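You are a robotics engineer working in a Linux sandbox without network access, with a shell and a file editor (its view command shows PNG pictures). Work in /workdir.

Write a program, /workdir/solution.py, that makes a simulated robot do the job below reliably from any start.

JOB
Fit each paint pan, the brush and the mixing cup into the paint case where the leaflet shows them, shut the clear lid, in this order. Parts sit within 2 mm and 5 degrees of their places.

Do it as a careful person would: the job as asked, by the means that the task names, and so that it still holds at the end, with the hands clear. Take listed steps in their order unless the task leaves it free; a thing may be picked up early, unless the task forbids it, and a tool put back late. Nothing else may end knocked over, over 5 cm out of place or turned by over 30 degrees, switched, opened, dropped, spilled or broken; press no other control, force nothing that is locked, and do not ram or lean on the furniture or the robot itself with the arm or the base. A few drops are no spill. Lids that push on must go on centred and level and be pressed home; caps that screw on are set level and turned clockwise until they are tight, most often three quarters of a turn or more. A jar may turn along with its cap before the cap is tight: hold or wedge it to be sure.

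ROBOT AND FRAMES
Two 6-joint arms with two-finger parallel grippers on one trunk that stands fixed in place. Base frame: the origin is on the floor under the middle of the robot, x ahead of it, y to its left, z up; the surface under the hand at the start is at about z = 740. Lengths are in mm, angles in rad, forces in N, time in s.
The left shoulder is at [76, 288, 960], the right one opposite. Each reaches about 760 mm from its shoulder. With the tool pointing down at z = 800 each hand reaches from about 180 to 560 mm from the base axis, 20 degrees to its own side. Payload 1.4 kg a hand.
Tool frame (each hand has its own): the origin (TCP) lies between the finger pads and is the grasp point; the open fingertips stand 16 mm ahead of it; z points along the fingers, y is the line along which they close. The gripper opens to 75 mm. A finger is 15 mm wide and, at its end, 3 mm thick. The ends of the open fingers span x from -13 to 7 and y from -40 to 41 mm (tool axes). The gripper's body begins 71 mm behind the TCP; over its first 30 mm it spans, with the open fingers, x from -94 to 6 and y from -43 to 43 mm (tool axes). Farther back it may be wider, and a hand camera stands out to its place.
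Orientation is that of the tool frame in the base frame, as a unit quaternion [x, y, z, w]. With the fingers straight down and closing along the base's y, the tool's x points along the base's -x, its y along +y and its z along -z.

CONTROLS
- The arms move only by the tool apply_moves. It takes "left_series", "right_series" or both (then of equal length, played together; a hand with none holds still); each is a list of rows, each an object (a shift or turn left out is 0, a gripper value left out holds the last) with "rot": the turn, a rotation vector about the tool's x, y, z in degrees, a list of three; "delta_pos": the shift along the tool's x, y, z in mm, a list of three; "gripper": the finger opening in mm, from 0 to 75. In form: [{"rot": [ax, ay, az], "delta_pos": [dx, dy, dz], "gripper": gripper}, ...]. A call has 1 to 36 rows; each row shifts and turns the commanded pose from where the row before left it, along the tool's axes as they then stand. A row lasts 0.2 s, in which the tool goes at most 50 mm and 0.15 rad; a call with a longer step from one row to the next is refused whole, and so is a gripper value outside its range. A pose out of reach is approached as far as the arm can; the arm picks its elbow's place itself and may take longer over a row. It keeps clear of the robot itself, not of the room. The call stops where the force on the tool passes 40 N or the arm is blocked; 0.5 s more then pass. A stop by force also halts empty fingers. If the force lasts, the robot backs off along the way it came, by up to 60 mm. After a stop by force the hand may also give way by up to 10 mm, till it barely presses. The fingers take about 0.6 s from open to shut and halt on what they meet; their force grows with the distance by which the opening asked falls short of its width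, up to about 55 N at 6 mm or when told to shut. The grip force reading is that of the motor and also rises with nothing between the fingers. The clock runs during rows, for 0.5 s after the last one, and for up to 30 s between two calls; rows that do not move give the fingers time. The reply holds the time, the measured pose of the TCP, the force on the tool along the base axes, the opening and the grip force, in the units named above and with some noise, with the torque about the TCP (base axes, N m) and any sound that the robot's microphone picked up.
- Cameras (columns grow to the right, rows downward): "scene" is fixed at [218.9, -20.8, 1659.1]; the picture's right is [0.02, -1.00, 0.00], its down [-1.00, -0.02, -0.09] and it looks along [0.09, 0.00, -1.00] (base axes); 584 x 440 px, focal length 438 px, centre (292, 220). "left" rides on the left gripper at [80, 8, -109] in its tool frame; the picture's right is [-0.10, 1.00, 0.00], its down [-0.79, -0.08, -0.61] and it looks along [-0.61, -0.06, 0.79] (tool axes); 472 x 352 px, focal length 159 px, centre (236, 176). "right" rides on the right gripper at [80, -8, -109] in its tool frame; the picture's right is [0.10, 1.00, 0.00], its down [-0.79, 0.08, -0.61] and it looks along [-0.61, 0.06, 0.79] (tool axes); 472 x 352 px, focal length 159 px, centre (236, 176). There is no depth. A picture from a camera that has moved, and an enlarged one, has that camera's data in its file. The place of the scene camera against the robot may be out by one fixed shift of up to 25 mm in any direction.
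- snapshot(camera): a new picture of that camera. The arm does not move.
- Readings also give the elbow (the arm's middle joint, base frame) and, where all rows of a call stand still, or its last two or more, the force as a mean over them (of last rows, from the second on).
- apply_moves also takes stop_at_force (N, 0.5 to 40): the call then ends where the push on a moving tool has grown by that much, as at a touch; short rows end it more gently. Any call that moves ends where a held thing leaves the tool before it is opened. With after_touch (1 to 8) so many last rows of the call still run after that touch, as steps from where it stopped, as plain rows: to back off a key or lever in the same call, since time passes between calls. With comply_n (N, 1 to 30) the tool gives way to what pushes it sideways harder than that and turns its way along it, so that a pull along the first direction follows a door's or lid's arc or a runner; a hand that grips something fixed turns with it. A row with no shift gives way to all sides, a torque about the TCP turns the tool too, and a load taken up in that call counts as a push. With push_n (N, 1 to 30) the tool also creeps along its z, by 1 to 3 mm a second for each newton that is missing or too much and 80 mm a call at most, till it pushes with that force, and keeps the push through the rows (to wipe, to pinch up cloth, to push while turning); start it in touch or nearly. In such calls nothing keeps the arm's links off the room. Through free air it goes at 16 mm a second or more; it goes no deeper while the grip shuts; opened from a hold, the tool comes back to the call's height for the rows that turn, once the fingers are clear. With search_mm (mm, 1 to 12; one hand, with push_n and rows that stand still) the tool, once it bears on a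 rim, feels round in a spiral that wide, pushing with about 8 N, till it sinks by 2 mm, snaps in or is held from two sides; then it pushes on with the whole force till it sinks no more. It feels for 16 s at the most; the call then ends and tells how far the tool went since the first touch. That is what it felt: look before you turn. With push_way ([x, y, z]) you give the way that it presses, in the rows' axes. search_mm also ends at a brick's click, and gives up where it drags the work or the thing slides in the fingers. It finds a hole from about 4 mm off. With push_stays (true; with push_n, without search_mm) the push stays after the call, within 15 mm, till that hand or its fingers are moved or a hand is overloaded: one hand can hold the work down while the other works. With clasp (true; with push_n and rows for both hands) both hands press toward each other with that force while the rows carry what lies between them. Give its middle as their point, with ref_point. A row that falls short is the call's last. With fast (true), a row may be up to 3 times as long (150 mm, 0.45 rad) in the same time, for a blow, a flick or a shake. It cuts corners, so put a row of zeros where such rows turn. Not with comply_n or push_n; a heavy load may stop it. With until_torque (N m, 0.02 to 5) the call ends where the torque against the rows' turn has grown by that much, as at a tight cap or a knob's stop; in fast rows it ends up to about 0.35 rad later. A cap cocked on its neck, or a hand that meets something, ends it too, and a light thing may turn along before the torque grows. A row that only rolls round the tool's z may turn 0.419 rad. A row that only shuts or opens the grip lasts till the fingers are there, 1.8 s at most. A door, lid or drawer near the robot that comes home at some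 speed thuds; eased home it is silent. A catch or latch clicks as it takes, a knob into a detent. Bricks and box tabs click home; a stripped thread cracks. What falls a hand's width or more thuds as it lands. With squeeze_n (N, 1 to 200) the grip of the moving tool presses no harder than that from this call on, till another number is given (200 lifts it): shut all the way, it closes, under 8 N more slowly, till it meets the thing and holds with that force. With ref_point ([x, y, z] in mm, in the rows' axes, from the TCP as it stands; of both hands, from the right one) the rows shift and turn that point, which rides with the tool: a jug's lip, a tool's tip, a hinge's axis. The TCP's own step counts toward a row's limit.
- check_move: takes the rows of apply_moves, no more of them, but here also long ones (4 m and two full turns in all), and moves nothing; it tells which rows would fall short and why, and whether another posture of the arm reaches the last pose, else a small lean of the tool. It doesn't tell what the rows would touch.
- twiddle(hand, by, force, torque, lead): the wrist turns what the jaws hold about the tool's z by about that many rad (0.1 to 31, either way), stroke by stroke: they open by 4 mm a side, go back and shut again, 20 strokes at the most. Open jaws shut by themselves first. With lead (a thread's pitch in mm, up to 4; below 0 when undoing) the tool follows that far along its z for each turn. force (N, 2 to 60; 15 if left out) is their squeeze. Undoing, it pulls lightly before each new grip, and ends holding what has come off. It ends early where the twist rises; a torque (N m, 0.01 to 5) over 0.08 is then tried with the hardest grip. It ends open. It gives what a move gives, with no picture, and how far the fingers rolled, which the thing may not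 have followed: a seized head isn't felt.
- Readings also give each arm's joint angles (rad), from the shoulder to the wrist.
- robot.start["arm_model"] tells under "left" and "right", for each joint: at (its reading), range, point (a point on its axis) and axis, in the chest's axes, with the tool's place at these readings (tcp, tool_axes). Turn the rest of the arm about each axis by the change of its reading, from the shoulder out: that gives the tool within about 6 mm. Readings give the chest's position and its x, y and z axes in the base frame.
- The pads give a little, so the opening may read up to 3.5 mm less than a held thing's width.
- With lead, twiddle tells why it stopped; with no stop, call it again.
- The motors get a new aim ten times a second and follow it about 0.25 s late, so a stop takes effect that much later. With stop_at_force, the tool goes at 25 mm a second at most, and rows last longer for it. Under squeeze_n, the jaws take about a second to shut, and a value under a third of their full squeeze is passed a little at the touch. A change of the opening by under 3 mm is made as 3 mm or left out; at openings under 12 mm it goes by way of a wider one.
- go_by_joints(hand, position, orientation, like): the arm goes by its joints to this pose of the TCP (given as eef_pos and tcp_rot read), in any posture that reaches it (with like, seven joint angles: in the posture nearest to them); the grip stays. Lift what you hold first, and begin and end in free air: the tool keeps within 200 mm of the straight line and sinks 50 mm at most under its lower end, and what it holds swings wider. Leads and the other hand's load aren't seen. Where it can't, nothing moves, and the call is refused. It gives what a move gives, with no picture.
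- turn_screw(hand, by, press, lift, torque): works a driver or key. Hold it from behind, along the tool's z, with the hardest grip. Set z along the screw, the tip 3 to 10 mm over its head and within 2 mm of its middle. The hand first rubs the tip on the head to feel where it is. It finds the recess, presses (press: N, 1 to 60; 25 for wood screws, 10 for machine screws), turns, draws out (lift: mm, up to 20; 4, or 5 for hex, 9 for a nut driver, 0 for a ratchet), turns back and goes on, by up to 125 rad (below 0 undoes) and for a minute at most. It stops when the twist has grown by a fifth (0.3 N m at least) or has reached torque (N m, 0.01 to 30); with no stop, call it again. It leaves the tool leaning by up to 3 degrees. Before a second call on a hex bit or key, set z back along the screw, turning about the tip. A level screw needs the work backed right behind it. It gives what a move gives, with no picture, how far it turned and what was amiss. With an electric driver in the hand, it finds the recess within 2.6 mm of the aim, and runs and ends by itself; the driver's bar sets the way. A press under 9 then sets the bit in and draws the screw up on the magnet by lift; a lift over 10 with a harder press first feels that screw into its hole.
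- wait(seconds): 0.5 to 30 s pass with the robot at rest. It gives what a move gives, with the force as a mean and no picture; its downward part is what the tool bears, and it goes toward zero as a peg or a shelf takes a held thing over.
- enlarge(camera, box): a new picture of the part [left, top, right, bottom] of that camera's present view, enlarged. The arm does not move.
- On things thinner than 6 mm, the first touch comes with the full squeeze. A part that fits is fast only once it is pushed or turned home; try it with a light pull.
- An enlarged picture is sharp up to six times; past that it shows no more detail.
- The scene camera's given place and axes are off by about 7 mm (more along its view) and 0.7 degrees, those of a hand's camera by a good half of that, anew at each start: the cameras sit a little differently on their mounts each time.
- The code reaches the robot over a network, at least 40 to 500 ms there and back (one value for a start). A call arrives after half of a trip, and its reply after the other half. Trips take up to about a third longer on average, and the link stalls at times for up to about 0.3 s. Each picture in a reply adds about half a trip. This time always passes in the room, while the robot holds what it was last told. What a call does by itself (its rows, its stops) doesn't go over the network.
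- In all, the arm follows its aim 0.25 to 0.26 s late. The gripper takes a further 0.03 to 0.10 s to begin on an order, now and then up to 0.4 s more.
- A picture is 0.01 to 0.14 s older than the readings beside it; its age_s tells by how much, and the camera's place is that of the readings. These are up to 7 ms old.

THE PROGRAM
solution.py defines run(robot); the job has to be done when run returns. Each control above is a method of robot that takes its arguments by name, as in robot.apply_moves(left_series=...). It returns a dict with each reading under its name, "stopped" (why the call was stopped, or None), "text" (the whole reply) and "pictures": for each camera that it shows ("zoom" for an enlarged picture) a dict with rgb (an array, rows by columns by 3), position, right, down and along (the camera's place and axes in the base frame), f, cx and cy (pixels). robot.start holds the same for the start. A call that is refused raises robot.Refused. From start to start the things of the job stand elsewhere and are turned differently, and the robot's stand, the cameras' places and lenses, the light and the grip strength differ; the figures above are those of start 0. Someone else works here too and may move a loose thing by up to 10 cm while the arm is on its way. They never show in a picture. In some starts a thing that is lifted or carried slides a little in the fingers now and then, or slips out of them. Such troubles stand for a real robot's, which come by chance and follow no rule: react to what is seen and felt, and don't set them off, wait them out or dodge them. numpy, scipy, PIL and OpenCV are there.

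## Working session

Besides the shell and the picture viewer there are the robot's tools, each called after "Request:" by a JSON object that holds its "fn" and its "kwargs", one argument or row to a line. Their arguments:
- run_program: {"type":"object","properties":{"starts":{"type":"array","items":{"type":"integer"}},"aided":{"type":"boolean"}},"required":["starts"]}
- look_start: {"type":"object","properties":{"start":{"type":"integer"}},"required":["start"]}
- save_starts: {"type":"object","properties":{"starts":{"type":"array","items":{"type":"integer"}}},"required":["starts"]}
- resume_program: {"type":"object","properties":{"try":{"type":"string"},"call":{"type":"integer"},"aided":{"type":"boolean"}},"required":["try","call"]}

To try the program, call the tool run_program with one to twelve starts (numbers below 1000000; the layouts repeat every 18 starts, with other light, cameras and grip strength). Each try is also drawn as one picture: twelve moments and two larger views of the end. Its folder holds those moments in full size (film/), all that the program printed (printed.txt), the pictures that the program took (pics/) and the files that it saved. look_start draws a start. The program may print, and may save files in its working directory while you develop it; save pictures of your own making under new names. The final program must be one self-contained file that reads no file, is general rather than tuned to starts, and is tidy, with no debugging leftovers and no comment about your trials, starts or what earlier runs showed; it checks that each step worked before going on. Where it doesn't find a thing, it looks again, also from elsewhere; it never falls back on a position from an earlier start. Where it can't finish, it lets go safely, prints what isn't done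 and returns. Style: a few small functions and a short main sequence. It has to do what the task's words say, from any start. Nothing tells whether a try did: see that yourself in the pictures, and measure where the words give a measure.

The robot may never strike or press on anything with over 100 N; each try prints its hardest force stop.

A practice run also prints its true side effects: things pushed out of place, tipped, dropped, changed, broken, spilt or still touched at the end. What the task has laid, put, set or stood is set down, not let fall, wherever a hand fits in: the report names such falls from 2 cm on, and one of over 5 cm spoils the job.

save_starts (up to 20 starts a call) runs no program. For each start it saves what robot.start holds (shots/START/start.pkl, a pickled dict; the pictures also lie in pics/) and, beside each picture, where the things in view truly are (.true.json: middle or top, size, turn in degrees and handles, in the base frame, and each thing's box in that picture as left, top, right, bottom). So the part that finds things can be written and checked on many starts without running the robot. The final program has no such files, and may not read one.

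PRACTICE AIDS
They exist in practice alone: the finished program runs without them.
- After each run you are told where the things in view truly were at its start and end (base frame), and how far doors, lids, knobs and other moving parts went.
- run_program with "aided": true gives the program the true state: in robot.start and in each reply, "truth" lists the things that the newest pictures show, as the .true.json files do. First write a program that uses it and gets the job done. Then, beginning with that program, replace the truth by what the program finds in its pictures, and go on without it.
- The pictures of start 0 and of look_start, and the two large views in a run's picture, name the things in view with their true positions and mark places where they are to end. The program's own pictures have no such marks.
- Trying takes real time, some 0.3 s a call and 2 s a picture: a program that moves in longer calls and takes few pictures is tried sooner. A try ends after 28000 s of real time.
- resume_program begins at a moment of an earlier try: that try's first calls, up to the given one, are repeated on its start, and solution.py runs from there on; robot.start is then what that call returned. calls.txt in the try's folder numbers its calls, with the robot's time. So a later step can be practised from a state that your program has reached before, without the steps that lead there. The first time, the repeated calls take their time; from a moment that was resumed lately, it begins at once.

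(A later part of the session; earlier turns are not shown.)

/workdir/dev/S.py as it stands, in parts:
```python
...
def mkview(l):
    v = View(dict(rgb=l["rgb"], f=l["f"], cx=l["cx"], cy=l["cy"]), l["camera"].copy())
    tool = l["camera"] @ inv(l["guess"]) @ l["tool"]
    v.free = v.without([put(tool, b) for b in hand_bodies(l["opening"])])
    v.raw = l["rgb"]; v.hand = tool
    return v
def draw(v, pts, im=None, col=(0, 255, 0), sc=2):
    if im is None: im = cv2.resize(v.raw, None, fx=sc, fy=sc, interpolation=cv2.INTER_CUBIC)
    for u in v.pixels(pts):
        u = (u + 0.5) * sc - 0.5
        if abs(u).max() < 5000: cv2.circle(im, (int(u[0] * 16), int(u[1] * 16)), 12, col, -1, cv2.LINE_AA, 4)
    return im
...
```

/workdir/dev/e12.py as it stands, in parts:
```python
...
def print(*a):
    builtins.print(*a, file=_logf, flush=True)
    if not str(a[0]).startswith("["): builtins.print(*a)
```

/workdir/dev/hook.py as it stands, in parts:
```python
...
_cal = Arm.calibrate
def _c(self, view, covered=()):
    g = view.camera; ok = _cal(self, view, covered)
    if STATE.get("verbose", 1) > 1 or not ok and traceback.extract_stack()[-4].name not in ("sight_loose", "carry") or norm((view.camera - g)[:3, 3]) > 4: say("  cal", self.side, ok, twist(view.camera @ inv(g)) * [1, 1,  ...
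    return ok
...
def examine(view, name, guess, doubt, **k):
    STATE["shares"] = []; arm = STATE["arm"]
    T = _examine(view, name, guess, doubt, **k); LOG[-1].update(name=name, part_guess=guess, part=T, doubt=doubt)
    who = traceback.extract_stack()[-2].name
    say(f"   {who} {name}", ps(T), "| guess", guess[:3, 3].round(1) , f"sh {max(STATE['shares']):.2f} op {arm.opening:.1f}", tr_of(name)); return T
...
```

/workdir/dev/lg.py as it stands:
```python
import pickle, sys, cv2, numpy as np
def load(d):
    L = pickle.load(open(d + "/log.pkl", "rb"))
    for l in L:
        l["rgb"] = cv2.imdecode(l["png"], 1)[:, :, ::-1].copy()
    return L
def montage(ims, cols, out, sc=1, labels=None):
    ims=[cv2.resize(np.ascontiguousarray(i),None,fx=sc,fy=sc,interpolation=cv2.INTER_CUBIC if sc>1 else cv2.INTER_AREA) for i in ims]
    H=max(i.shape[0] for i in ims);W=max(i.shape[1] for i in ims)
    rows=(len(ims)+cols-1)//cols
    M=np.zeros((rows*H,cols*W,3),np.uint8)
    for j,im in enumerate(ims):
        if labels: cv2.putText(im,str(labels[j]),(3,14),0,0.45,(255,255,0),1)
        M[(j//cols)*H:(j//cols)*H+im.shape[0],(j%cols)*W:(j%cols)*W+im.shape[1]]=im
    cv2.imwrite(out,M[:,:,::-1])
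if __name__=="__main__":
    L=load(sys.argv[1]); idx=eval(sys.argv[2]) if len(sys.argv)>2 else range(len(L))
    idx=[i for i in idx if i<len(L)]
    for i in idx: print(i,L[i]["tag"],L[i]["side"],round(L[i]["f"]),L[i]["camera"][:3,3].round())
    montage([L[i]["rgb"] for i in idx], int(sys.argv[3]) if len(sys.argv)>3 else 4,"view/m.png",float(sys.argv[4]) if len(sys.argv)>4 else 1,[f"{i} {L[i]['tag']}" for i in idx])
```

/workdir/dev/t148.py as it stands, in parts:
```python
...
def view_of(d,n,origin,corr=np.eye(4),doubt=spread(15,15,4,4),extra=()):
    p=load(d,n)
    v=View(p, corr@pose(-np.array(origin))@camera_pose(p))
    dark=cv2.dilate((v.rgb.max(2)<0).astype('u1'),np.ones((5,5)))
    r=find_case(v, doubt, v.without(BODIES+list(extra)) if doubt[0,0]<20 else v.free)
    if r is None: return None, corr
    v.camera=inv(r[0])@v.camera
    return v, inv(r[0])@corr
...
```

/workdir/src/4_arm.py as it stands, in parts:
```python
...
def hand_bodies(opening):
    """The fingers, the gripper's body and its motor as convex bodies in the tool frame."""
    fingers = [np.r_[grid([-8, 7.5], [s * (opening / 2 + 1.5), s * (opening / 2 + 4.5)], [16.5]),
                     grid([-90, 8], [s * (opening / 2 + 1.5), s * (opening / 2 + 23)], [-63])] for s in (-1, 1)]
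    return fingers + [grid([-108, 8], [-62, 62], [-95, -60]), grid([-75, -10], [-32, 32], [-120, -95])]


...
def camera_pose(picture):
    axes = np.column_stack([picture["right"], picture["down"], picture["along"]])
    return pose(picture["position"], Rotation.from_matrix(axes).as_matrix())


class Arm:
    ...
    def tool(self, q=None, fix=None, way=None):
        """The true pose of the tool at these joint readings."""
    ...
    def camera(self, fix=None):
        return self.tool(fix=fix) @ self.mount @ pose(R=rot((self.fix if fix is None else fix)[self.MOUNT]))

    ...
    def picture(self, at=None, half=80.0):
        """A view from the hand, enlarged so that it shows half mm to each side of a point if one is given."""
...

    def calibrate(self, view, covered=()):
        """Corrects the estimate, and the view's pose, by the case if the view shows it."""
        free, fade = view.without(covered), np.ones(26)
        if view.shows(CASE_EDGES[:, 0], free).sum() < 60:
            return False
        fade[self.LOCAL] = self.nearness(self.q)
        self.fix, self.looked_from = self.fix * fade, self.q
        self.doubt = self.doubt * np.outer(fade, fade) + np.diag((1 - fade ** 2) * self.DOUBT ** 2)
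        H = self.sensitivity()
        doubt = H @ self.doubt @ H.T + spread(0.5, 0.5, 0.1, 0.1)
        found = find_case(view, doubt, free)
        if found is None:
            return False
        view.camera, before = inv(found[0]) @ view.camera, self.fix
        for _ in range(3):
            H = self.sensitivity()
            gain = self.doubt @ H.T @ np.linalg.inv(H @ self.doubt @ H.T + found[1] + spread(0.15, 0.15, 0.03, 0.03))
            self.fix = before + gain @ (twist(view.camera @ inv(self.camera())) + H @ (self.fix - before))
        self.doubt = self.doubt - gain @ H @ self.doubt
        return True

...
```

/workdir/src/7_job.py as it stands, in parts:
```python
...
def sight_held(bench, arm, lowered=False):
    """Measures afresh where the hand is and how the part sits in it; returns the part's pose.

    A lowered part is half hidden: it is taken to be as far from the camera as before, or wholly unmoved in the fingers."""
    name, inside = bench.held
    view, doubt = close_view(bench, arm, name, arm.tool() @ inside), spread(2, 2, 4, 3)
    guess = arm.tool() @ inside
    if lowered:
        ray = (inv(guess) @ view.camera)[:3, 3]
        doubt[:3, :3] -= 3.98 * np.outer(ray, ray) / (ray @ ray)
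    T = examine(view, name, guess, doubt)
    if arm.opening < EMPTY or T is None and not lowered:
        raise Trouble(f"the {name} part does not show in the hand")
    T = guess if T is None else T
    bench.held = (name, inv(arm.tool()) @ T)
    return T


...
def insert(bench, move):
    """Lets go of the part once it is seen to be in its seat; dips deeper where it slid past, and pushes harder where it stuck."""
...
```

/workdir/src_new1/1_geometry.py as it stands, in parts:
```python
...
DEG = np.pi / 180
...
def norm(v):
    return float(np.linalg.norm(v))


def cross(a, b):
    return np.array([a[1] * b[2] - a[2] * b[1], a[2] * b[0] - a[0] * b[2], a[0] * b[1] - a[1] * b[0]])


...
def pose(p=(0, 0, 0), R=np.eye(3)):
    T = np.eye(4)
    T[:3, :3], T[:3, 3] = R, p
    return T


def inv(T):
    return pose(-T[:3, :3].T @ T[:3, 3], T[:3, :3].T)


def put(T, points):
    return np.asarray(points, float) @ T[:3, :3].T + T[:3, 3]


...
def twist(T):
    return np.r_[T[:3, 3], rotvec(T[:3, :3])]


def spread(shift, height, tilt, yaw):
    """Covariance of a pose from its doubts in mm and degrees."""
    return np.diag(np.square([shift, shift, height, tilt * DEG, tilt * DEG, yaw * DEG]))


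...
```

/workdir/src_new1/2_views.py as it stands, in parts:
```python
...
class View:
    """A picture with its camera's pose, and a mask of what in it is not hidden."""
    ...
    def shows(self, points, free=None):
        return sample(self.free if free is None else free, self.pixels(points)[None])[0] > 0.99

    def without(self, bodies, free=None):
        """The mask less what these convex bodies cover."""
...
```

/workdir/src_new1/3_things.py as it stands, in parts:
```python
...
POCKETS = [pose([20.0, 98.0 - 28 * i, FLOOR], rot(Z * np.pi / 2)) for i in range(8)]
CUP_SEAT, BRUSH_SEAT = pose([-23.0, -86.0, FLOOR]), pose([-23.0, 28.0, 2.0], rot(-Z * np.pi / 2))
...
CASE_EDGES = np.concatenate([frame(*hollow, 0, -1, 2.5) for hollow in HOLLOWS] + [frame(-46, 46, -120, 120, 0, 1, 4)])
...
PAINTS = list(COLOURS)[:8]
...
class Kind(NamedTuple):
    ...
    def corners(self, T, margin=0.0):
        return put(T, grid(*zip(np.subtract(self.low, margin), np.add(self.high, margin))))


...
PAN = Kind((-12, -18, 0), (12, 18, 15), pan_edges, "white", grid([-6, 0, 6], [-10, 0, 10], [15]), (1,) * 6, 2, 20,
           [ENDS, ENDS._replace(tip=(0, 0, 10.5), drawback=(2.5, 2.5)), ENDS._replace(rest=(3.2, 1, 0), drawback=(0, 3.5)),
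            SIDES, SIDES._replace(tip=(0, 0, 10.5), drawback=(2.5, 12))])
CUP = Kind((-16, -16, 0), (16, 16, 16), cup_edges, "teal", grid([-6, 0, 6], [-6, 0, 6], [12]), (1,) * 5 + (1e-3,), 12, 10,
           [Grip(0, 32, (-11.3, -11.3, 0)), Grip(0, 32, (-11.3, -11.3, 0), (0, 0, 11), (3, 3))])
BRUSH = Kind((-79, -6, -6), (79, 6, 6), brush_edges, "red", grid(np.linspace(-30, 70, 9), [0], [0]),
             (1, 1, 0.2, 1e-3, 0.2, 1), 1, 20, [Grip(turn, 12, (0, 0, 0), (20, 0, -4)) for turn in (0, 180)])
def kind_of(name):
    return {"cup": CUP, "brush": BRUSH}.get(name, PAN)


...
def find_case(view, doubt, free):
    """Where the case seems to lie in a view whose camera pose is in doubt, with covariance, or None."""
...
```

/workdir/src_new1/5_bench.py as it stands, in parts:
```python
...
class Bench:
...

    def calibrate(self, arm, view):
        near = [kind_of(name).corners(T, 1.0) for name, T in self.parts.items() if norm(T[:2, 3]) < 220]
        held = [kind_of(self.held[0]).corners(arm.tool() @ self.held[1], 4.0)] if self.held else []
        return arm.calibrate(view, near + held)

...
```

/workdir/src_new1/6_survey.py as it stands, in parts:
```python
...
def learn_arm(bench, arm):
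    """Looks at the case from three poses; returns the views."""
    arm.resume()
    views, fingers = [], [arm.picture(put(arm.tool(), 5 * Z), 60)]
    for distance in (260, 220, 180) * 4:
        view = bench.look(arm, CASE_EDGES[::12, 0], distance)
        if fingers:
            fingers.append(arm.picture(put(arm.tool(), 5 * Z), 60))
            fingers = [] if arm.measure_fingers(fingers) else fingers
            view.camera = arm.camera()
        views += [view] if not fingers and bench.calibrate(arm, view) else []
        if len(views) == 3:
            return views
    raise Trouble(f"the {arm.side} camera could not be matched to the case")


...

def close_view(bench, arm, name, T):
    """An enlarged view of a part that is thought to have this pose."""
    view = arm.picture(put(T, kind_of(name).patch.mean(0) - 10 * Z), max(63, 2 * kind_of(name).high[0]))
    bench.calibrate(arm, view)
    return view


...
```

```bash
cd /workdir && cat dev/hook.py; cat dev/t114b.py | head -50; cat > dev/t160.py <<'E'
import sys; sys.path.insert(0,'/workdir/dev')
from t148 import *
d='runs/049_start160/pics/'; o=[465,0,756.]
extra=[BRUSH.corners(BRUSH_SEAT,1),CUP.corners(CUP_SEAT,1)]
v,corr=view_of(d,'416_right',o)
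for n in ['416_right']+[f'{k}_zoom' for k in range(417,427)]:
    v,c2=view_of(d,n,o,corr,spread(1.5,1.5,0.7,0.7),extra)
    if v is None: print(n,'no case'); continue
    T=examine(v,'brush',BRUSH_SEAT,spread(1.5,2,3,2))
    print(n, None if T is None else T[:3,3]-BRUSH_SEAT[:3,3])
E
python dev/t160.py
```

```text
# ---- dev hooks
import pickle, time, traceback
np.set_printoptions(precision=2, suppress=True, linewidth=220, legacy="1.25")
LOG = []
STATE = {}
_picture = Arm.picture
def _pic(self, at=None, half=80.0):
    v = _picture(self, at, half); STATE['arm'] = self
    tag = "/".join(f.name for f in traceback.extract_stack()[-4:-1])
    b = STATE.get("bench")
    LOG.append(dict(view=v, tag=tag, side=self.side, q=self.q.copy(), tool=self.tool(), guess=v.camera.copy(), opening=self.opening, t=self.reply["t"], truth=self.reply.get("truth"), mount=self.mount.copy(), fix=self.fix.copy(),
        parts=dict(b.parts), held=b.held, leaflet=b.leaflet, lid=b.lid, origin=b.origin))
    if len(LOG) > 14: pack(LOG[-15])
    return v
Arm.picture = _pic
_binit = Bench.__init__
def _bi(self, robot):
    _binit(self, robot); STATE["bench"] = self
Bench.__init__ = _bi
_vinit = View.__init__
def _vi(self, picture, camera):
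    _vinit(self, picture, camera); self.raw = picture
View.__init__ = _vi
def pack(l):
    if "view" in l:
        v = l.pop("view")
        l.update(png=cv2.imencode(".jpg", np.ascontiguousarray(v.raw["rgb"][:, :, ::-1]), [cv2.IMWRITE_JPEG_QUALITY, 97, cv2.IMWRITE_JPEG_SAMPLING_FACTOR, 0x111111])[1], f=v.f, cx=v.raw["cx"], cy=v.raw["cy"], camera=v.camera)
    return l
def dump():
    pickle.dump([pack(l) for l in LOG], open("log.pkl", "wb")); pickle.dump(SENDS, open("sends.pkl", "wb"))
SENDS = []
_travel = Arm.travel
def _tv(self, legs, learn=0.0, **o):
    q0, lag0 = self.q.copy(), {k: v.copy() for k, v in self.lag.items()}
    _travel(self, legs, learn, **o)
    tags = [f.name for f in traceback.extract_stack()[-4:-1]]; r = self.reply; b = STATE["bench"]
    SENDS.append(dict(side=self.side, tag="/".join(tags), q0=q0, goal=legs[-1][0], q=self.q.copy(), cmd=self.chain.solve(self.command), way=self.way.copy(), lag=lag0, t=r["t"],
                      W=np.r_[r[self.side + "_wrist_force"], r[self.side + "_torque"]], J=self.chain.jacobian(self.q), want=self.tool(legs[-1][0]), got=self.tool(), held=b.held))
    if STATE.get("steps") and ("slide_in" in tags[-2:] or "pick" in tags[-2:] and tags[-1] == "lower"):
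        I = b.held[1] if b.held else np.eye(4)
        say("      ", tags[-1], "want", (self.tool(legs[-1][0]) @ I)[:3, 3].round(1), "got", ps(self.tool() @ I) if b.held else self.tool()[:3, 3].round(1), "F", r[self.side + "_wrist_force"])
Arm.travel = _tv
def truths(reply):
    tr = {t["name"].replace(" paint pan", "").replace("paint ", "").replace("mixing ", ""): t for t in reply.get("truth") or []}
    STATE.setdefault("truth", {}).update(tr); tr = STATE["truth"]
    if "case" not in tr: return {}
    o = np.array([*tr["case"]["centre"][:2], 756])
    return {n: (np.array([*t["centre"][:2], t["foot_top_z"][0]]) - o, t["yaw"], t["tilt"]) for n, t in tr.items() if "yaw" in t}
def say(*a):
    b = STATE.get("bench")
    print(f"[{max(x.reply['t'] for x in b.arms):.0f}s #{len(LOG)}]" if b else "", *a)
_cal = Arm.calibrate
def _c(self, view, covered=()):
    g = view.camera; ok = _cal(self, view, covered)
    if STATE.get("verbose", 1) > 1 or not ok and traceback.extract_stack()[-4].name not in ("sight_loose", "carry") or norm((view.camera - g)[:3, 3]) > 4: say("  cal", self.side, ok, twist(view.camera @ inv(g)) * [1, 1, 1, 57, 57, 57])
    return ok
Arm.calibrate = _c
_mf = Arm.measure_fingers
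def _m(self, views):
    m = self.mount[:3, 3].copy(); ok = _mf(self, views); say("  fingers", self.side, ok, self.mount[:3, 3] - m); return ok
Arm.measure_fingers = _m
_route = route
def route(*a):
    t = time.time(); r = _route(*a)
    if len(r) > 1: say("  route", len(r), [a[0].tool(s[-1])[:3, 3].round() for s in r], f"{time.time() - t:.1f}s")
    return r

def tr_of(name):
    b = STATE["bench"]
    for a in sorted(b.arms, key=lambda a: a.reply["t"]): tr = truths(a.reply)
    t = tr.get(name)
    return t and f"true {t[0].round(1)} yaw {t[1]:.1f} tilt {t[2]:.1f}" or ""
def ps(T): return "None" if T is None else f"{T[:3, 3].round(1)} yaw {heading(T) / DEG:.1f} tilt {(T[:2, 2] / DEG).round(1)}"
_refine = refine
def refine(*a, **k):
    r = _refine(*a, **k); STATE.setdefault("shares", []).append(r[2]); return r
_examine = examine
def examine(view, name, guess, doubt, **k):
    STATE["shares"] = []; arm = STATE["arm"]
    T = _examine(view, name, guess, doubt, **k); LOG[-1].update(name=name, part_guess=guess, part=T, doubt=doubt)
    who = traceback.extract_stack()[-2].name
    say(f"   {who} {name}", ps(T), "| guess", guess[:3, 3].round(1) , f"sh {max(STATE['shares']):.2f} op {arm.opening:.1f}", tr_of(name)); return T
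_carry = carry
def carry(bench, m):
    if m is None: return _carry(bench, m)
    say(f"MOVE {m.name} {m.arm.side} w{m.grip.width} o{m.opening} lean {m.grip.lean} tip {m.grip.tip[2]} rest {m.grip.rest[0]}", m.source[:3, 3].round(), "->", m.target[:3, 3].round(), round(heading(m.target) / DEG))
    return _carry(bench, m)
_sl = study_leaflet
def study_leaflet(bench, arm):
    o = _sl(bench, arm); say("leaflet", ps(bench.leaflet), o and " ".join(o)); return o
_la = lid_angle
def lid_angle(bench, arm):
    a = _la(bench, arm); say("lid", round(a / DEG, 1), [t.get("now") for t in arm.reply.get("truth") or [] if "lid" in t["name"]]); return a
_se = search
def search(bench, name):
    if name not in bench.parts: say("search", name)
    _se(bench, name)
_run = run
def run(robot):
    try:
        truths(robot.start); _run(robot); say("end")
    finally:
        dump()
exec(open("/workdir/dev/S.py").read())
from PIL import Image
Rb.wait = lambda self, seconds: self.start
def bench_from(s, run, i):
    L=pickle.load(open(run+"/log.pkl","rb")); l=L[i]
    rb=Rb(); rb.start=pickle.load(open(f"/workdir/shots/{s}/start.pkl","rb"))
    globals()["find_origin"]=lambda r: l["origin"]
    b=Bench(rb)
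    for a in b.arms:
        k=[x for x in L[:i+1] if x["side"]==a.side][-1]
        a.fix,a.mount,a.q,a.looked_from,a.parked=k["fix"],k["mount"],k["q"],k["q"],a.side!=l["side"]
    b.parts,b.leaflet,b.lid=l["parts"],l["leaflet"],l["lid"]
    b.seats={**dict(zip(PAINTS, POCKETS)), "brush": BRUSH_SEAT, "cup": CUP_SEAT}
    return b
b=bench_from(114,"/workdir/runs/040_start114",116)
m=next_move(b,"cup"); print(show(b,m), m.arm.joints(tipped(m.grip,m.target,0,-3,1)@m.grip.tool,None,0.1))
arm=b.arms[1]; arm.q=np.array([0.61,1.40,0.34,1.26,1.6,0.03])
for h in (10,20,36):
    q=arm.aim(pose(h*Z)@arm.tool()); print(h,q,put(arm.tool(q),16*Z)-put(arm.tool(),16*Z), put(arm.tool((q+arm.q)/2),16*Z)-put(arm.tool(),16*Z))
b=bench_from(109,"/workdir/runs/040_start109",63); arm=b.arms[1]
st=b.robot.start; read=pose(st["right_eef_pos"],Rotation.from_quat(st["right_tcp_rot"]).as_matrix()); m0=inv(read)@camera_pose(st["pictures"]["right"])
ims=[]
for n in (253,256,258,260):
    f=f"/workdir/runs/039_start109/pics/{n}_right.png"
    p=json.load(open(f[:-3]+"json")); p["rgb"]=np.array(Image.open(f).convert("RGB"))
    arm.q=arm.chain.solve(camera_pose(p)@inv(m0))
    v=View(p,arm.camera()); v.raw=p["rgb"]; v.free=v.without([put(arm.tool(),x) for x in hand_bodies(75)])
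    free=v.without([kind_of(k).corners(T,1.0) for k,T in b.parts.items() if norm(T[:2,3])<220])
    c=find_case(v,spread(2,2,0.6,0.6),free)
    if c: v.camera=inv(c[0])@v.camera
    inside = grid([-85, -73, -61], np.linspace(44, 106, 8), [12.5])
    outside = np.r_[grid([-93, -53], np.linspace(44, 106, 8), [12.5]), grid([-80, -66], [35, 115], [12.5])]
    sc=[]
    for angle in np.arange(132)*DEG:
        a_, b_ = (sample(v.tone["purple"], v.pixels(put(lid_pose(angle), points))[None])[0] for points in (inside, outside))
        sc.append(np.percentile(a_, 35) - np.percentile(b_, 75) + 0.2 * (a_.mean() - b_.mean()))
    T, share, _ = v.fit("purple", lid_pose(np.argmax(sc)*DEG), lambda eye: LABEL_EDGES, np.diag(np.square([0.3, 1, 0.1, 1e-4, 4 * DEG, 1e-4])), (8, 5, 3, 2))
    print(n,bool(c),np.argmax(sc),round(max(sc),1),round(share,2),round(max(sc[:110]),1),v.camera[:3,3].round())
    ims.append(draw(v,np.r_[CASE_EDGES[::3,0],put(lid_pose(LID_OPEN),LABEL_EDGES[::3,0])]))
montage(ims,2,"/workdir/view/m.png",0.9)
416_right [ 0.29 -9.41 -0.21]
417_zoom no case
418_zoom no case
419_zoom no case
420_zoom no case
421_zoom no case
422_zoom no case
423_zoom [ 0.12 -5.26 -0.06]
424_zoom None
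425_zoom [ 0.28 -7.75  0.16]
426_zoom [-2.03 -1.03  0.06]
```

```bash
cd /workdir && cat dev/S.py | head -40; cat > dev/t160.py <<'E'
exec(open("/workdir/dev/S.py").read())
from PIL import Image
d='/workdir/runs/049_start160/pics/'; o=np.array([465,0,756.])
def load(n):
    j=json.load(open(d+n+'.json')); j['rgb']=np.array(Image.open(d+n+'.png').convert('RGB')); return j
L=pickle.load(open('/workdir/runs/050_start160/log.pkl','rb')); l=[x for x in L if x['side']=='right'][-1]
bodies=[PAN.corners(P,1.0) for P in POCKETS]+[BRUSH.corners(BRUSH_SEAT,1),CUP.corners(CUP_SEAT,1)]
corr=np.eye(4); ims=[]
for n in ['416_right','425_zoom','426_zoom','420_zoom']:
    p=load(n); v=View(p,corr@pose(-o)@camera_pose(p)); v.raw=p['rgb']
    v.free=v.without([put(v.camera@inv(l['mount']),b) for b in hand_bodies(75)])
    for dbt in ([spread(15,15,4,4)]*3 if 'right' in n else [])+[spread(2.5,2.5,1,1),spread(1,1,0.5,0.5)]:
        r=find_case(v,dbt,v.without(bodies))
        print(n,r is not None, r and twist(r[0]))
        if r: v.camera=inv(r[0])@v.camera
    corr=v.camera@inv(pose(-o)@camera_pose(p))
    for name,seat in [*zip(PAINTS,POCKETS),('brush',BRUSH_SEAT),('cup',CUP_SEAT)]:
        T=examine(v,name,seat,spread(1.5,2,3,2)); print('   ',name,None if T is None else T[:3,3]-seat[:3,3])
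    ims.append(draw(v,CASE_EDGES[::3,0]))
montage(ims,2,'/workdir/view/m.png',1.3)
E
python dev/t160.py
```

```text
import glob, sys, pickle, json
import numpy as np
src = "".join(open(f).read() for f in sorted(glob.glob("/workdir/src/[0-9]_*.py")))
exec(compile(src, "src", "exec"))
sys.path.insert(0, "/workdir/dev")
from lg import load, montage
np.set_printoptions(precision=2, suppress=True, linewidth=200)
def mkview(l):
    v = View(dict(rgb=l["rgb"], f=l["f"], cx=l["cx"], cy=l["cy"]), l["camera"].copy())
    tool = l["camera"] @ inv(l["guess"]) @ l["tool"]
    v.free = v.without([put(tool, b) for b in hand_bodies(l["opening"])])
    v.raw = l["rgb"]; v.hand = tool
    return v
def draw(v, pts, im=None, col=(0, 255, 0), sc=2):
    if im is None: im = cv2.resize(v.raw, None, fx=sc, fy=sc, interpolation=cv2.INTER_CUBIC)
    for u in v.pixels(pts):
        u = (u + 0.5) * sc - 0.5
        if abs(u).max() < 5000: cv2.circle(im, (int(u[0] * 16), int(u[1] * 16)), 12, col, -1, cv2.LINE_AA, 4)
    return im
def rect(v, T, xs, ys, z, s=0.25, g=10):
    gx, gy = np.meshgrid(np.arange(*xs, s), np.arange(*ys, s), indexing="ij")
    r = sample(v.raw, v.pixels(put(T, np.stack([gx, gy, z + 0 * gx], -1))))
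    if g:
        for x in range(xs[0], xs[1], g): r[int((x - xs[0]) / s), ::4] = (255, 0, 255)
        for y in range(ys[0], ys[1], g): r[::4, int((y - ys[0]) / s)] = (255, 0, 255)
    return r
def alltruth(s):
    out = {}
    for c in ("scene", "left", "right"):
        tr = json.load(open(f"/workdir/shots/{s}/pics/000_{c}.true.json"))
        tr = tr if isinstance(tr, list) else [v for v in tr.values() if isinstance(v, list)][0]
        for t in tr: out[t["name"]] = t
    c = out["paint case"]["centre"]; o = np.array([c[0], c[1], 756.])
    P = {}
    for n, t in out.items():
        if "yaw" in t: P[n.replace(" paint pan", "").replace("paint ", "").replace("mixing ", "")] = pose([t["centre"][0] - o[0], t["centre"][1] - o[1], -16], rot(Z * t["yaw"] * DEG))
    return o, P
def scene(s):
    st = pickle.load(open(f"/workdir/shots/{s}/start.pkl", "rb")); p = st["pictures"]["scene"]
    o, P = alltruth(s)
416_right True [ 2.07 -7.83 -7.22 -0.05  0.04  0.03]
416_right True [ 0.01 -0.13  0.04  0.   -0.    0.  ]
416_right True [ 0.   -0.    0.01 -0.   -0.   -0.  ]
416_right True [ 0. -0. -0. -0.  0.  0.]
416_right True [ 0.  0.  0. -0. -0. -0.]
    red [-0.09  0.34 -1.05]
    orange [ 0.55 -0.26 -1.31]
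    yellow [ 0.61 -0.28 -1.46]
    green [ 0.48 -0.04 -1.3 ]
    blue [ 0.66  0.13 -1.2 ]
    purple [ 0.54  0.37 -1.24]
    brown [ 0.55  0.32 -1.08]
    black [ 0.3  -0.07 -0.91]
    brush [ 0.37 -0.99  0.1 ]
    cup [ 0.06 -0.57 -0.1 ]
425_zoom True [ 0.06  0.02  0.12 -0.   -0.    0.  ]
425_zoom True [-0.   -0.01 -0.    0.    0.    0.  ]
    red [-0.    0.45 -1.12]
    orange [ 0.4   0.03 -1.31]
    yellow [ 0.52 -0.23 -1.36]
    green [ 0.4  -0.05 -1.43]
    blue [ 0.64  0.16 -1.35]
    purple [ 0.58  0.29 -1.39]
    brown [ 0.55  0.27 -1.36]
    black [ 0.47  0.05 -1.02]
    brush [ 0.27 -1.    0.21]
    cup [ 0.3   0.34 -0.09]
426_zoom True [ 0.19 -0.08 -0.44 -0.    0.   -0.  ]
426_zoom True [ 0.04 -0.02 -0.1  -0.    0.   -0.  ]
    red None
    orange None
    yellow None
    green None
    blue None
    purple [ 0.01  0.27 -0.41]
    brown [ 0.29  0.06 -0.66]
    black [ 0.53  0.21 -0.49]
    brush [ 0.26 -1.26  0.04]
    cup [ 0.34  0.26 -0.22]
420_zoom False None
420_zoom False None
    red None
    orange [-0.2   0.46  0.01]
    yellow [-0.09  0.3  -0.05]
    green [-0.46  0.32  0.01]
    blue [-0.03  0.29 -0.13]
    purple [ 0.08  0.23 -0.45]
    brown None
    black None
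    brush [0.2  0.01 0.05]
    cup None
```

View /workdir/view/m.png

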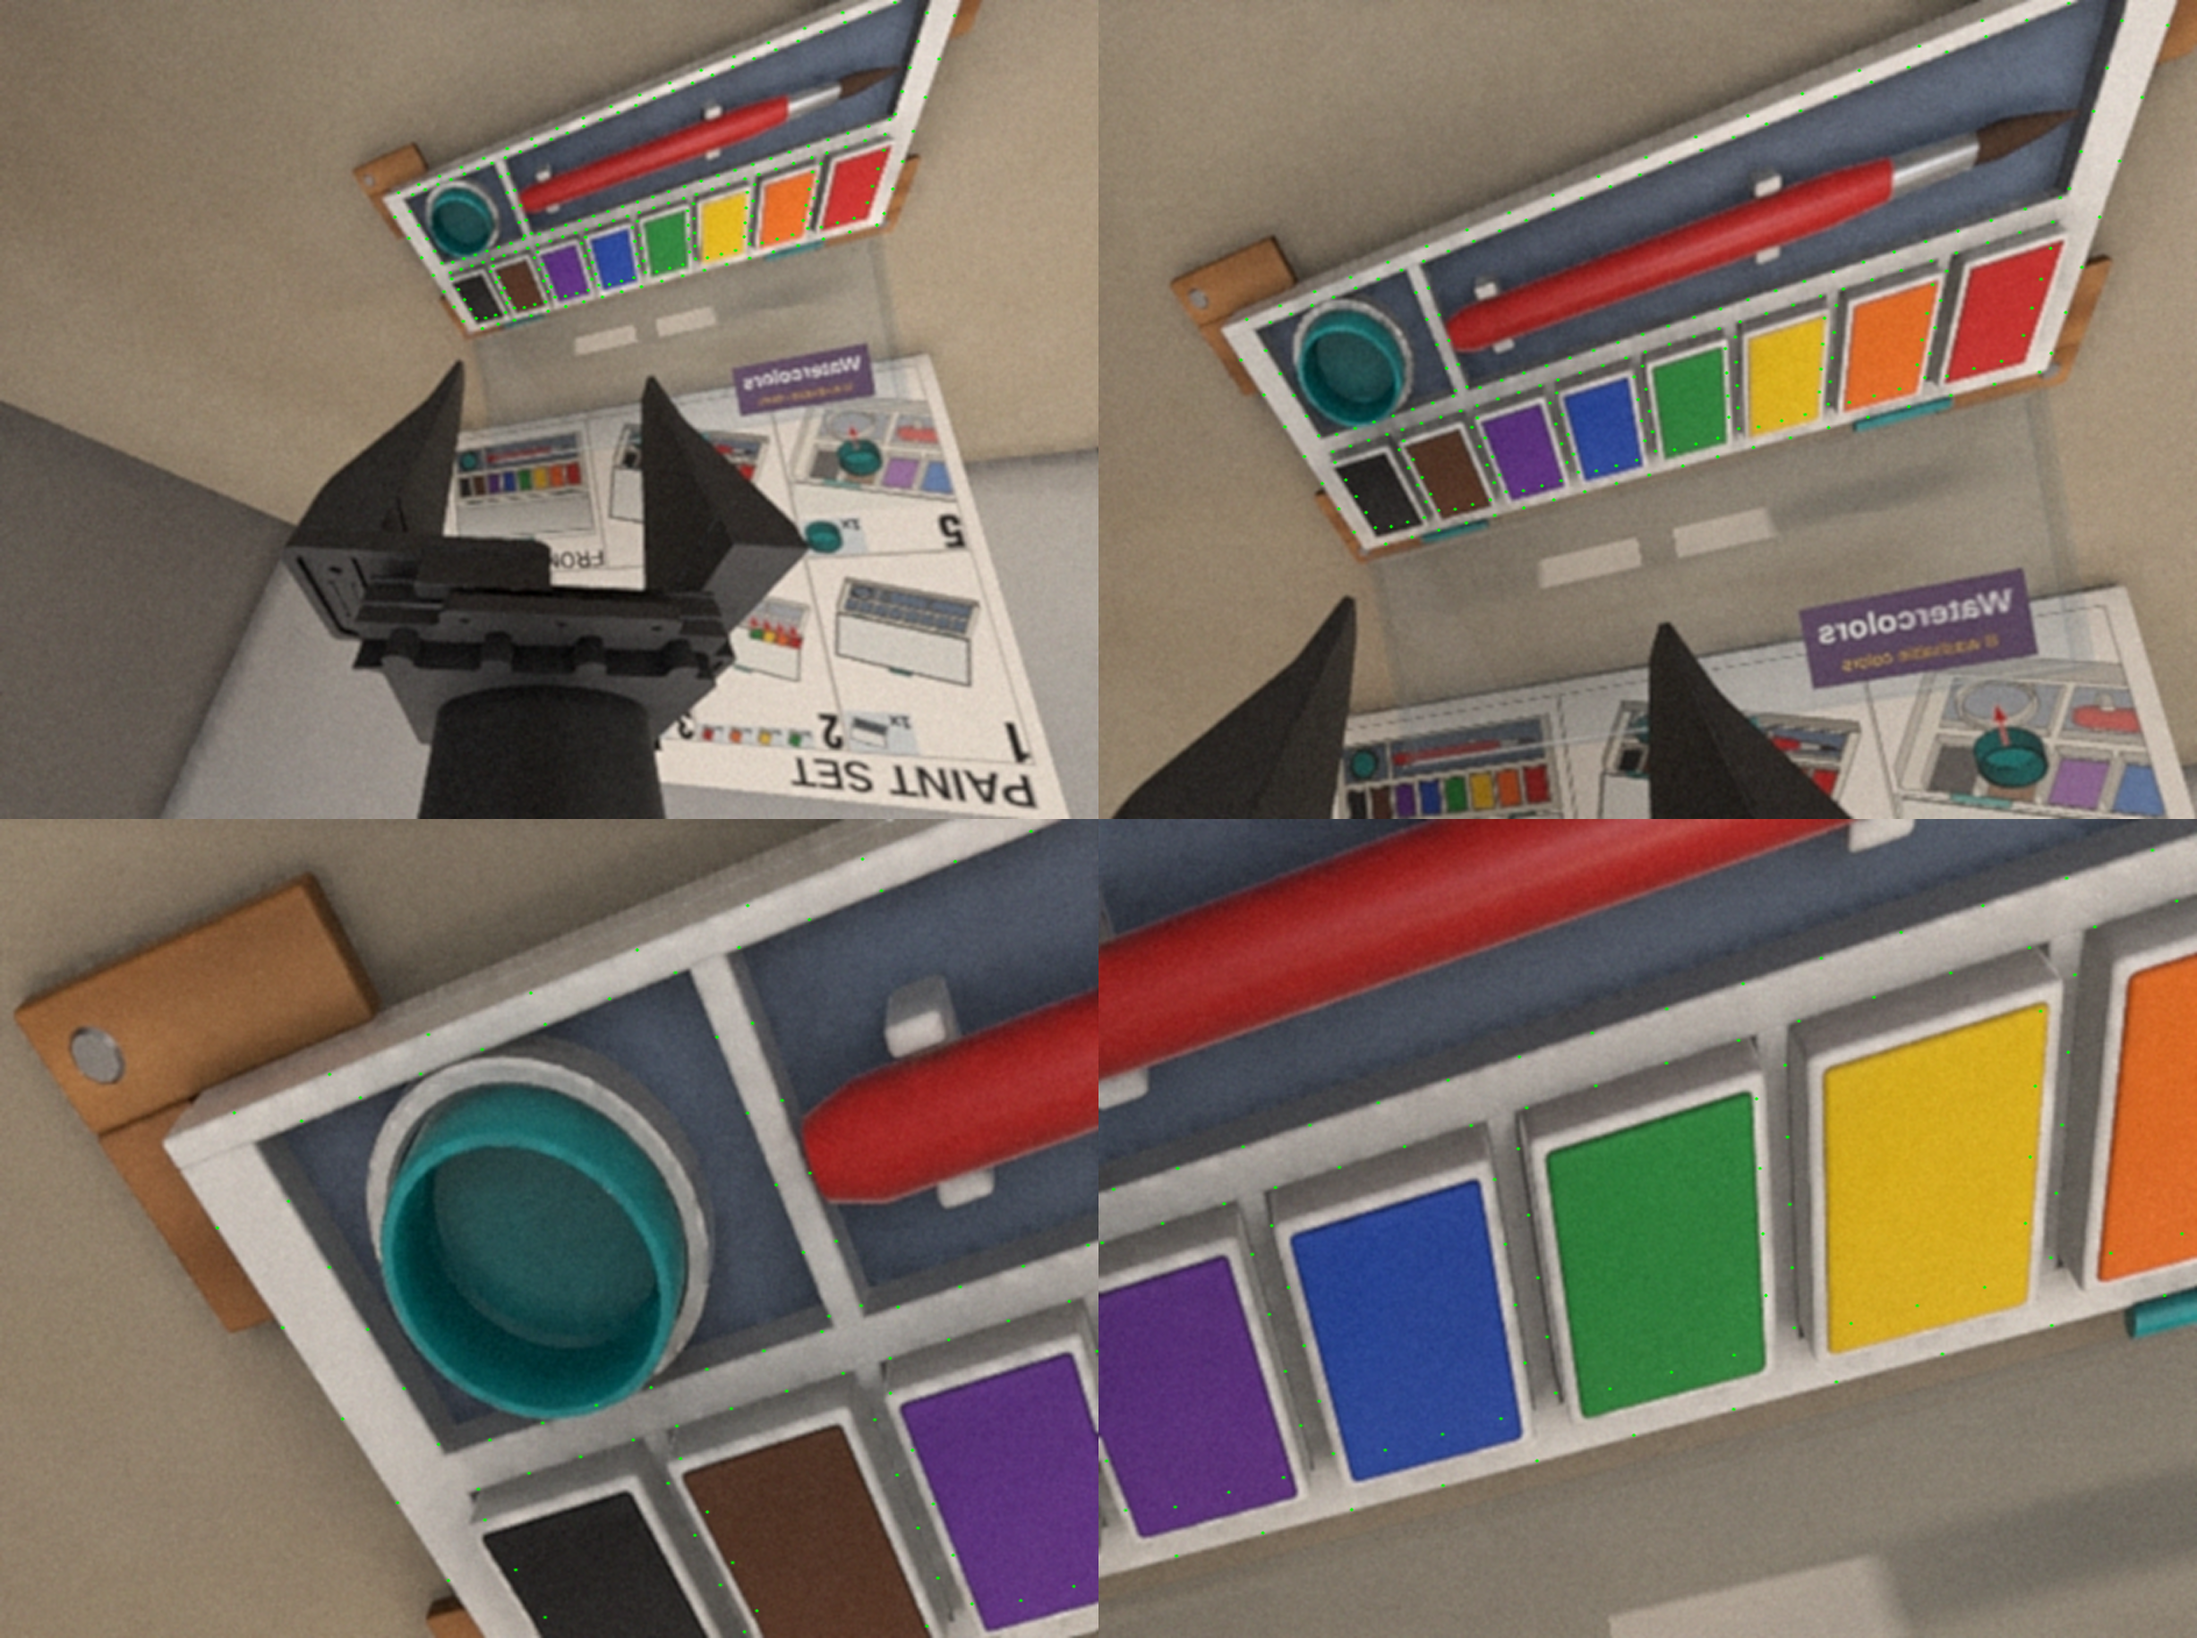

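```bash
cd /workdir && cat dev/lg.py; cat > dev/t148b.py <<'E'
exec(open("/workdir/dev/S.py").read())
L=load('/workdir/runs/050_start148') if True else None
ims=[]
for i in (81,84,87,90,93,96,105):
    l=L[i]; v=mkview(l); v.camera=l['guess'].copy()
    v.free=View(dict(rgb=l["rgb"], f=l["f"], cx=l["cx"], cy=l["cy"]), v.camera).without([put(l['tool'], b) for b in hand_bodies(l["opening"])])
    near=[kind_of(n).corners(T,1.0) for n,T in l['parts'].items() if norm(T[:2,3])<220]
    held=[kind_of(l['held'][0]).corners(l['tool']@l['held'][1],4.0)]
    free=v.without(near+held)
    P=l['tool']@l['held'][1]
    print(i,l['tag'],v.shows(CASE_EDGES[:,0],free).sum(),P[:3,3], l['q'])
    A=np.eye(6); A[:3,3:]=np.array([cross(P[:3,3],e) for e in np.eye(3)]).T
    for s,t in ((1,0.3),(1.6,0.5),(2,0.6),(3,1),(4,1.5)):
        r=find_case(v,A@spread(s,s,t,t)@A.T,free)
        print('   ',s,t, r and (inv(r[0])@P)[:3,3])
    ims.append(draw(v,CASE_EDGES[v.shows(CASE_EDGES[:,0],free),0]))
montage(ims[:1]+ims[-1:],2,'/workdir/view/m.png',0.8)
E
python dev/t148b.py
```

```text
import pickle, sys, cv2, numpy as np
def load(d):
    L = pickle.load(open(d + "/log.pkl", "rb"))
    for l in L:
        l["rgb"] = cv2.imdecode(l["png"], 1)[:, :, ::-1].copy()
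    return L
def montage(ims, cols, out, sc=1, labels=None):
    ims=[cv2.resize(np.ascontiguousarray(i),None,fx=sc,fy=sc,interpolation=cv2.INTER_CUBIC if sc>1 else cv2.INTER_AREA) for i in ims]
    H=max(i.shape[0] for i in ims);W=max(i.shape[1] for i in ims)
    rows=(len(ims)+cols-1)//cols
    M=np.zeros((rows*H,cols*W,3),np.uint8)
    for j,im in enumerate(ims):
        if labels: cv2.putText(im,str(labels[j]),(3,14),0,0.45,(255,255,0),1)
        M[(j//cols)*H:(j//cols)*H+im.shape[0],(j%cols)*W:(j%cols)*W+im.shape[1]]=im
    cv2.imwrite(out,M[:,:,::-1])
if __name__=="__main__":
    L=load(sys.argv[1]); idx=eval(sys.argv[2]) if len(sys.argv)>2 else range(len(L))
    idx=[i for i in idx if i<len(L)]
    for i in idx: print(i,L[i]["tag"],L[i]["side"],round(L[i]["f"]),L[i]["camera"][:3,3].round())
    montage([L[i]["rgb"] for i in idx], int(sys.argv[3]) if len(sys.argv)>3 else 4,"view/m.png",float(sys.argv[4]) if len(sys.argv)>4 else 1,[f"{i} {L[i]['tag']}" for i in idx])
81 insert/sight_held/close_view 68 [ 26.64 -97.85  -1.76] [ 0.74  1.29  0.57  0.91  1.3  -0.83]
    1 0.3 None
    1.6 0.5 None
    2 0.6 None
    3 1 None
    4 1.5 None
84 insert/sight_held/close_view 68 [ 28.18 -98.14  -1.11] [ 0.74  1.31  0.53  0.93  1.3  -0.83]
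    1 0.3 None
    1.6 0.5 None
    2 0.6 None
    3 1 None
    4 1.5 None
87 insert/sight_held/close_view 68 [ 26.62 -98.15  -1.7 ] [ 0.74  1.3   0.55  0.91  1.3  -0.83]
    1 0.3 None
    1.6 0.5 None
    2 0.6 None
    3 1 None
    4 1.5 None
90 insert/sight_held/close_view 67 [ 25.77 -98.23  -1.8 ] [ 0.74  1.29  0.58  0.9   1.3  -0.83]
    1 0.3 None
    1.6 0.5 None
    2 0.6 None
    3 1 None
    4 1.5 None
93 insert/sight_held/close_view 66 [ 25.68 -98.58  -2.13] [ 0.74  1.29  0.58  0.9   1.3  -0.83]
    1 0.3 None
    1.6 0.5 None
    2 0.6 None
    3 1 None
    4 1.5 None
96 insert/sight_held/close_view 70 [ 24.43 -98.44  -2.48] [ 0.74  1.27  0.61  0.88  1.3  -0.83]
    1 0.3 None
    1.6 0.5 None
    2 0.6 None
    3 1 None
    4 1.5 None
105 insert/sight_held/close_view 81 [ 19.88 -99.13  -3.33] [ 0.71  1.15  0.9   0.65  1.18 -0.84]
    1 0.3 [ 20.5  -97.95  -3.05]
    1.6 0.5 [ 20.59 -97.75  -2.96]
    2 0.6 [ 20.61 -97.7   -2.94]
    3 1 [ 20.62 -97.69  -2.93]
    4 1.5 None
```

View /workdir/view/m.png

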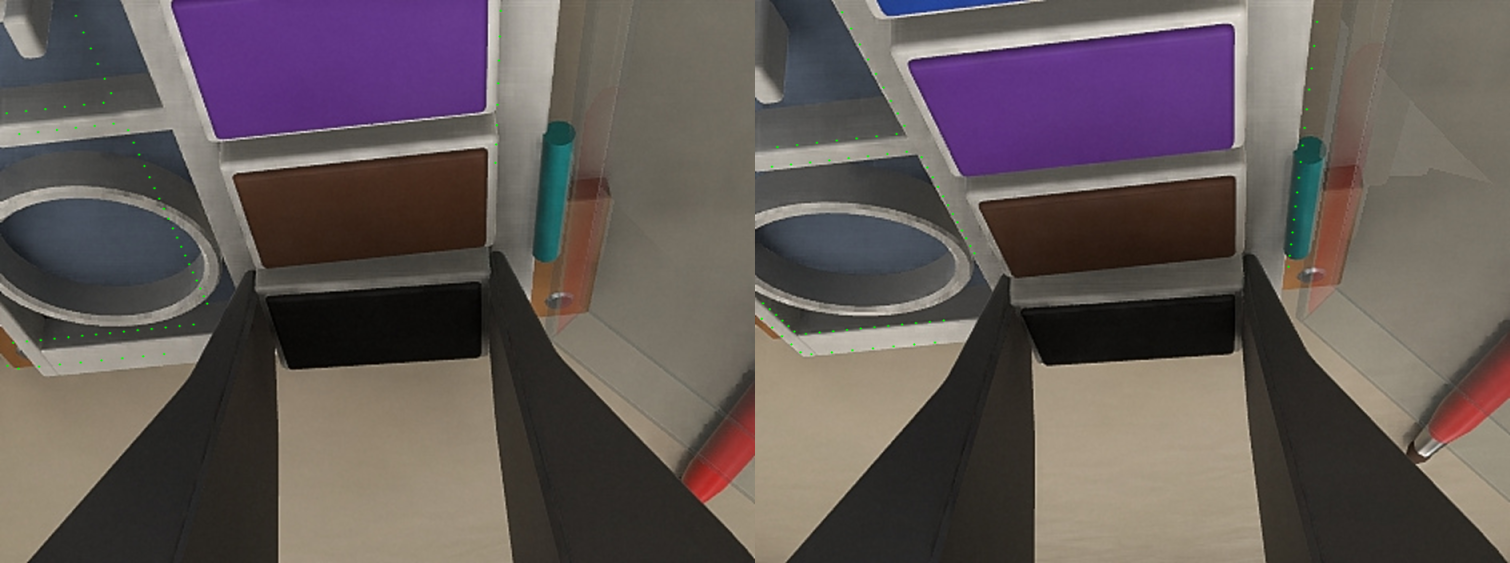

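```bash
cd /workdir && for f in runs/04[0-7]*/log.txt runs/050*/log.txt; do awk -v f=$f '/slide_in want/{s=1;next} s&&/cal .* False/{n++} s{t++} {s=0} END{if(n) print f, n"/"t}' $f; done; python - <<'E'
def sub(p,old,new):
    s=open(p).read(); assert s.count(old)==1,(p,old); open(p,'w').write(s.replace(old,new))
sub('src/4_arm.py','''    def calibrate(self, view, covered=()):
        """Corrects the estimate, and the view's pose, by the case if the view shows it."""
''','''    def calibrate(self, view, covered=(), bend=0.0):
        """Corrects the estimate, and the view's pose, by the case if the view shows it; a load may bend each joint by bend."""
''')
sub('src/4_arm.py','''np.diag((1 - fade ** 2) * self.DOUBT ** 2)
''','''np.diag((1 - fade ** 2) * self.DOUBT ** 2)
        self.doubt[self.LOCAL, self.LOCAL] += bend ** 2 * np.eye(6)
''')
sub('src/5_bench.py','''    def calibrate(self, arm, view):
''','''    def calibrate(self, arm, view, bend=0.0):
''')
sub('src/5_bench.py','arm.calibrate(view, near + held)','arm.calibrate(view, near + held, bend)')
sub('src/6_survey.py','''def close_view(bench, arm, name, T):
    """An enlarged view of a part that is thought to have this pose."""
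''','''def close_view(bench, arm, name, T, pushing=False):
    """An enlarged view of a part that is thought to have this pose.

    A pushing arm bends; where this view shows too little of the case to tell how far, the whole picture is used."""
''')
sub('src/6_survey.py','''    bench.calibrate(arm, view)
    return view
''','''    if not bench.calibrate(arm, view) and pushing and bench.calibrate(arm, arm.picture(), 0.35 * DEG):
        view.camera = arm.camera()
    return view
''')
sub('src/7_job.py','close_view(bench, arm, name, arm.tool() @ inside), spread','close_view(bench, arm, name, arm.tool() @ inside, lowered), spread')
sub('dev/hook.py','''def _c(self, view, covered=()):
    g = view.camera; ok = _cal(self, view, covered)
    if ''','''def _c(self, view, covered=(), bend=0.0):
    g = view.camera; ok = _cal(self, view, covered, bend)
    if bend or ''')
E
./mk.sh dev/e12.py; awk 'length>130{print FILENAME": "FNR}' src/*.py
```

```text
runs/040_start109/log.txt 2/10
runs/040_start114/log.txt 1/11
runs/047_start107/log.txt 2/11
runs/047_start125/log.txt 1/12
runs/047_start127/log.txt 2/13
runs/047_start128/log.txt 1/13
runs/047_start98/log.txt 1/11
runs/050_start148/log.txt 6/16
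1653 solution.py
```

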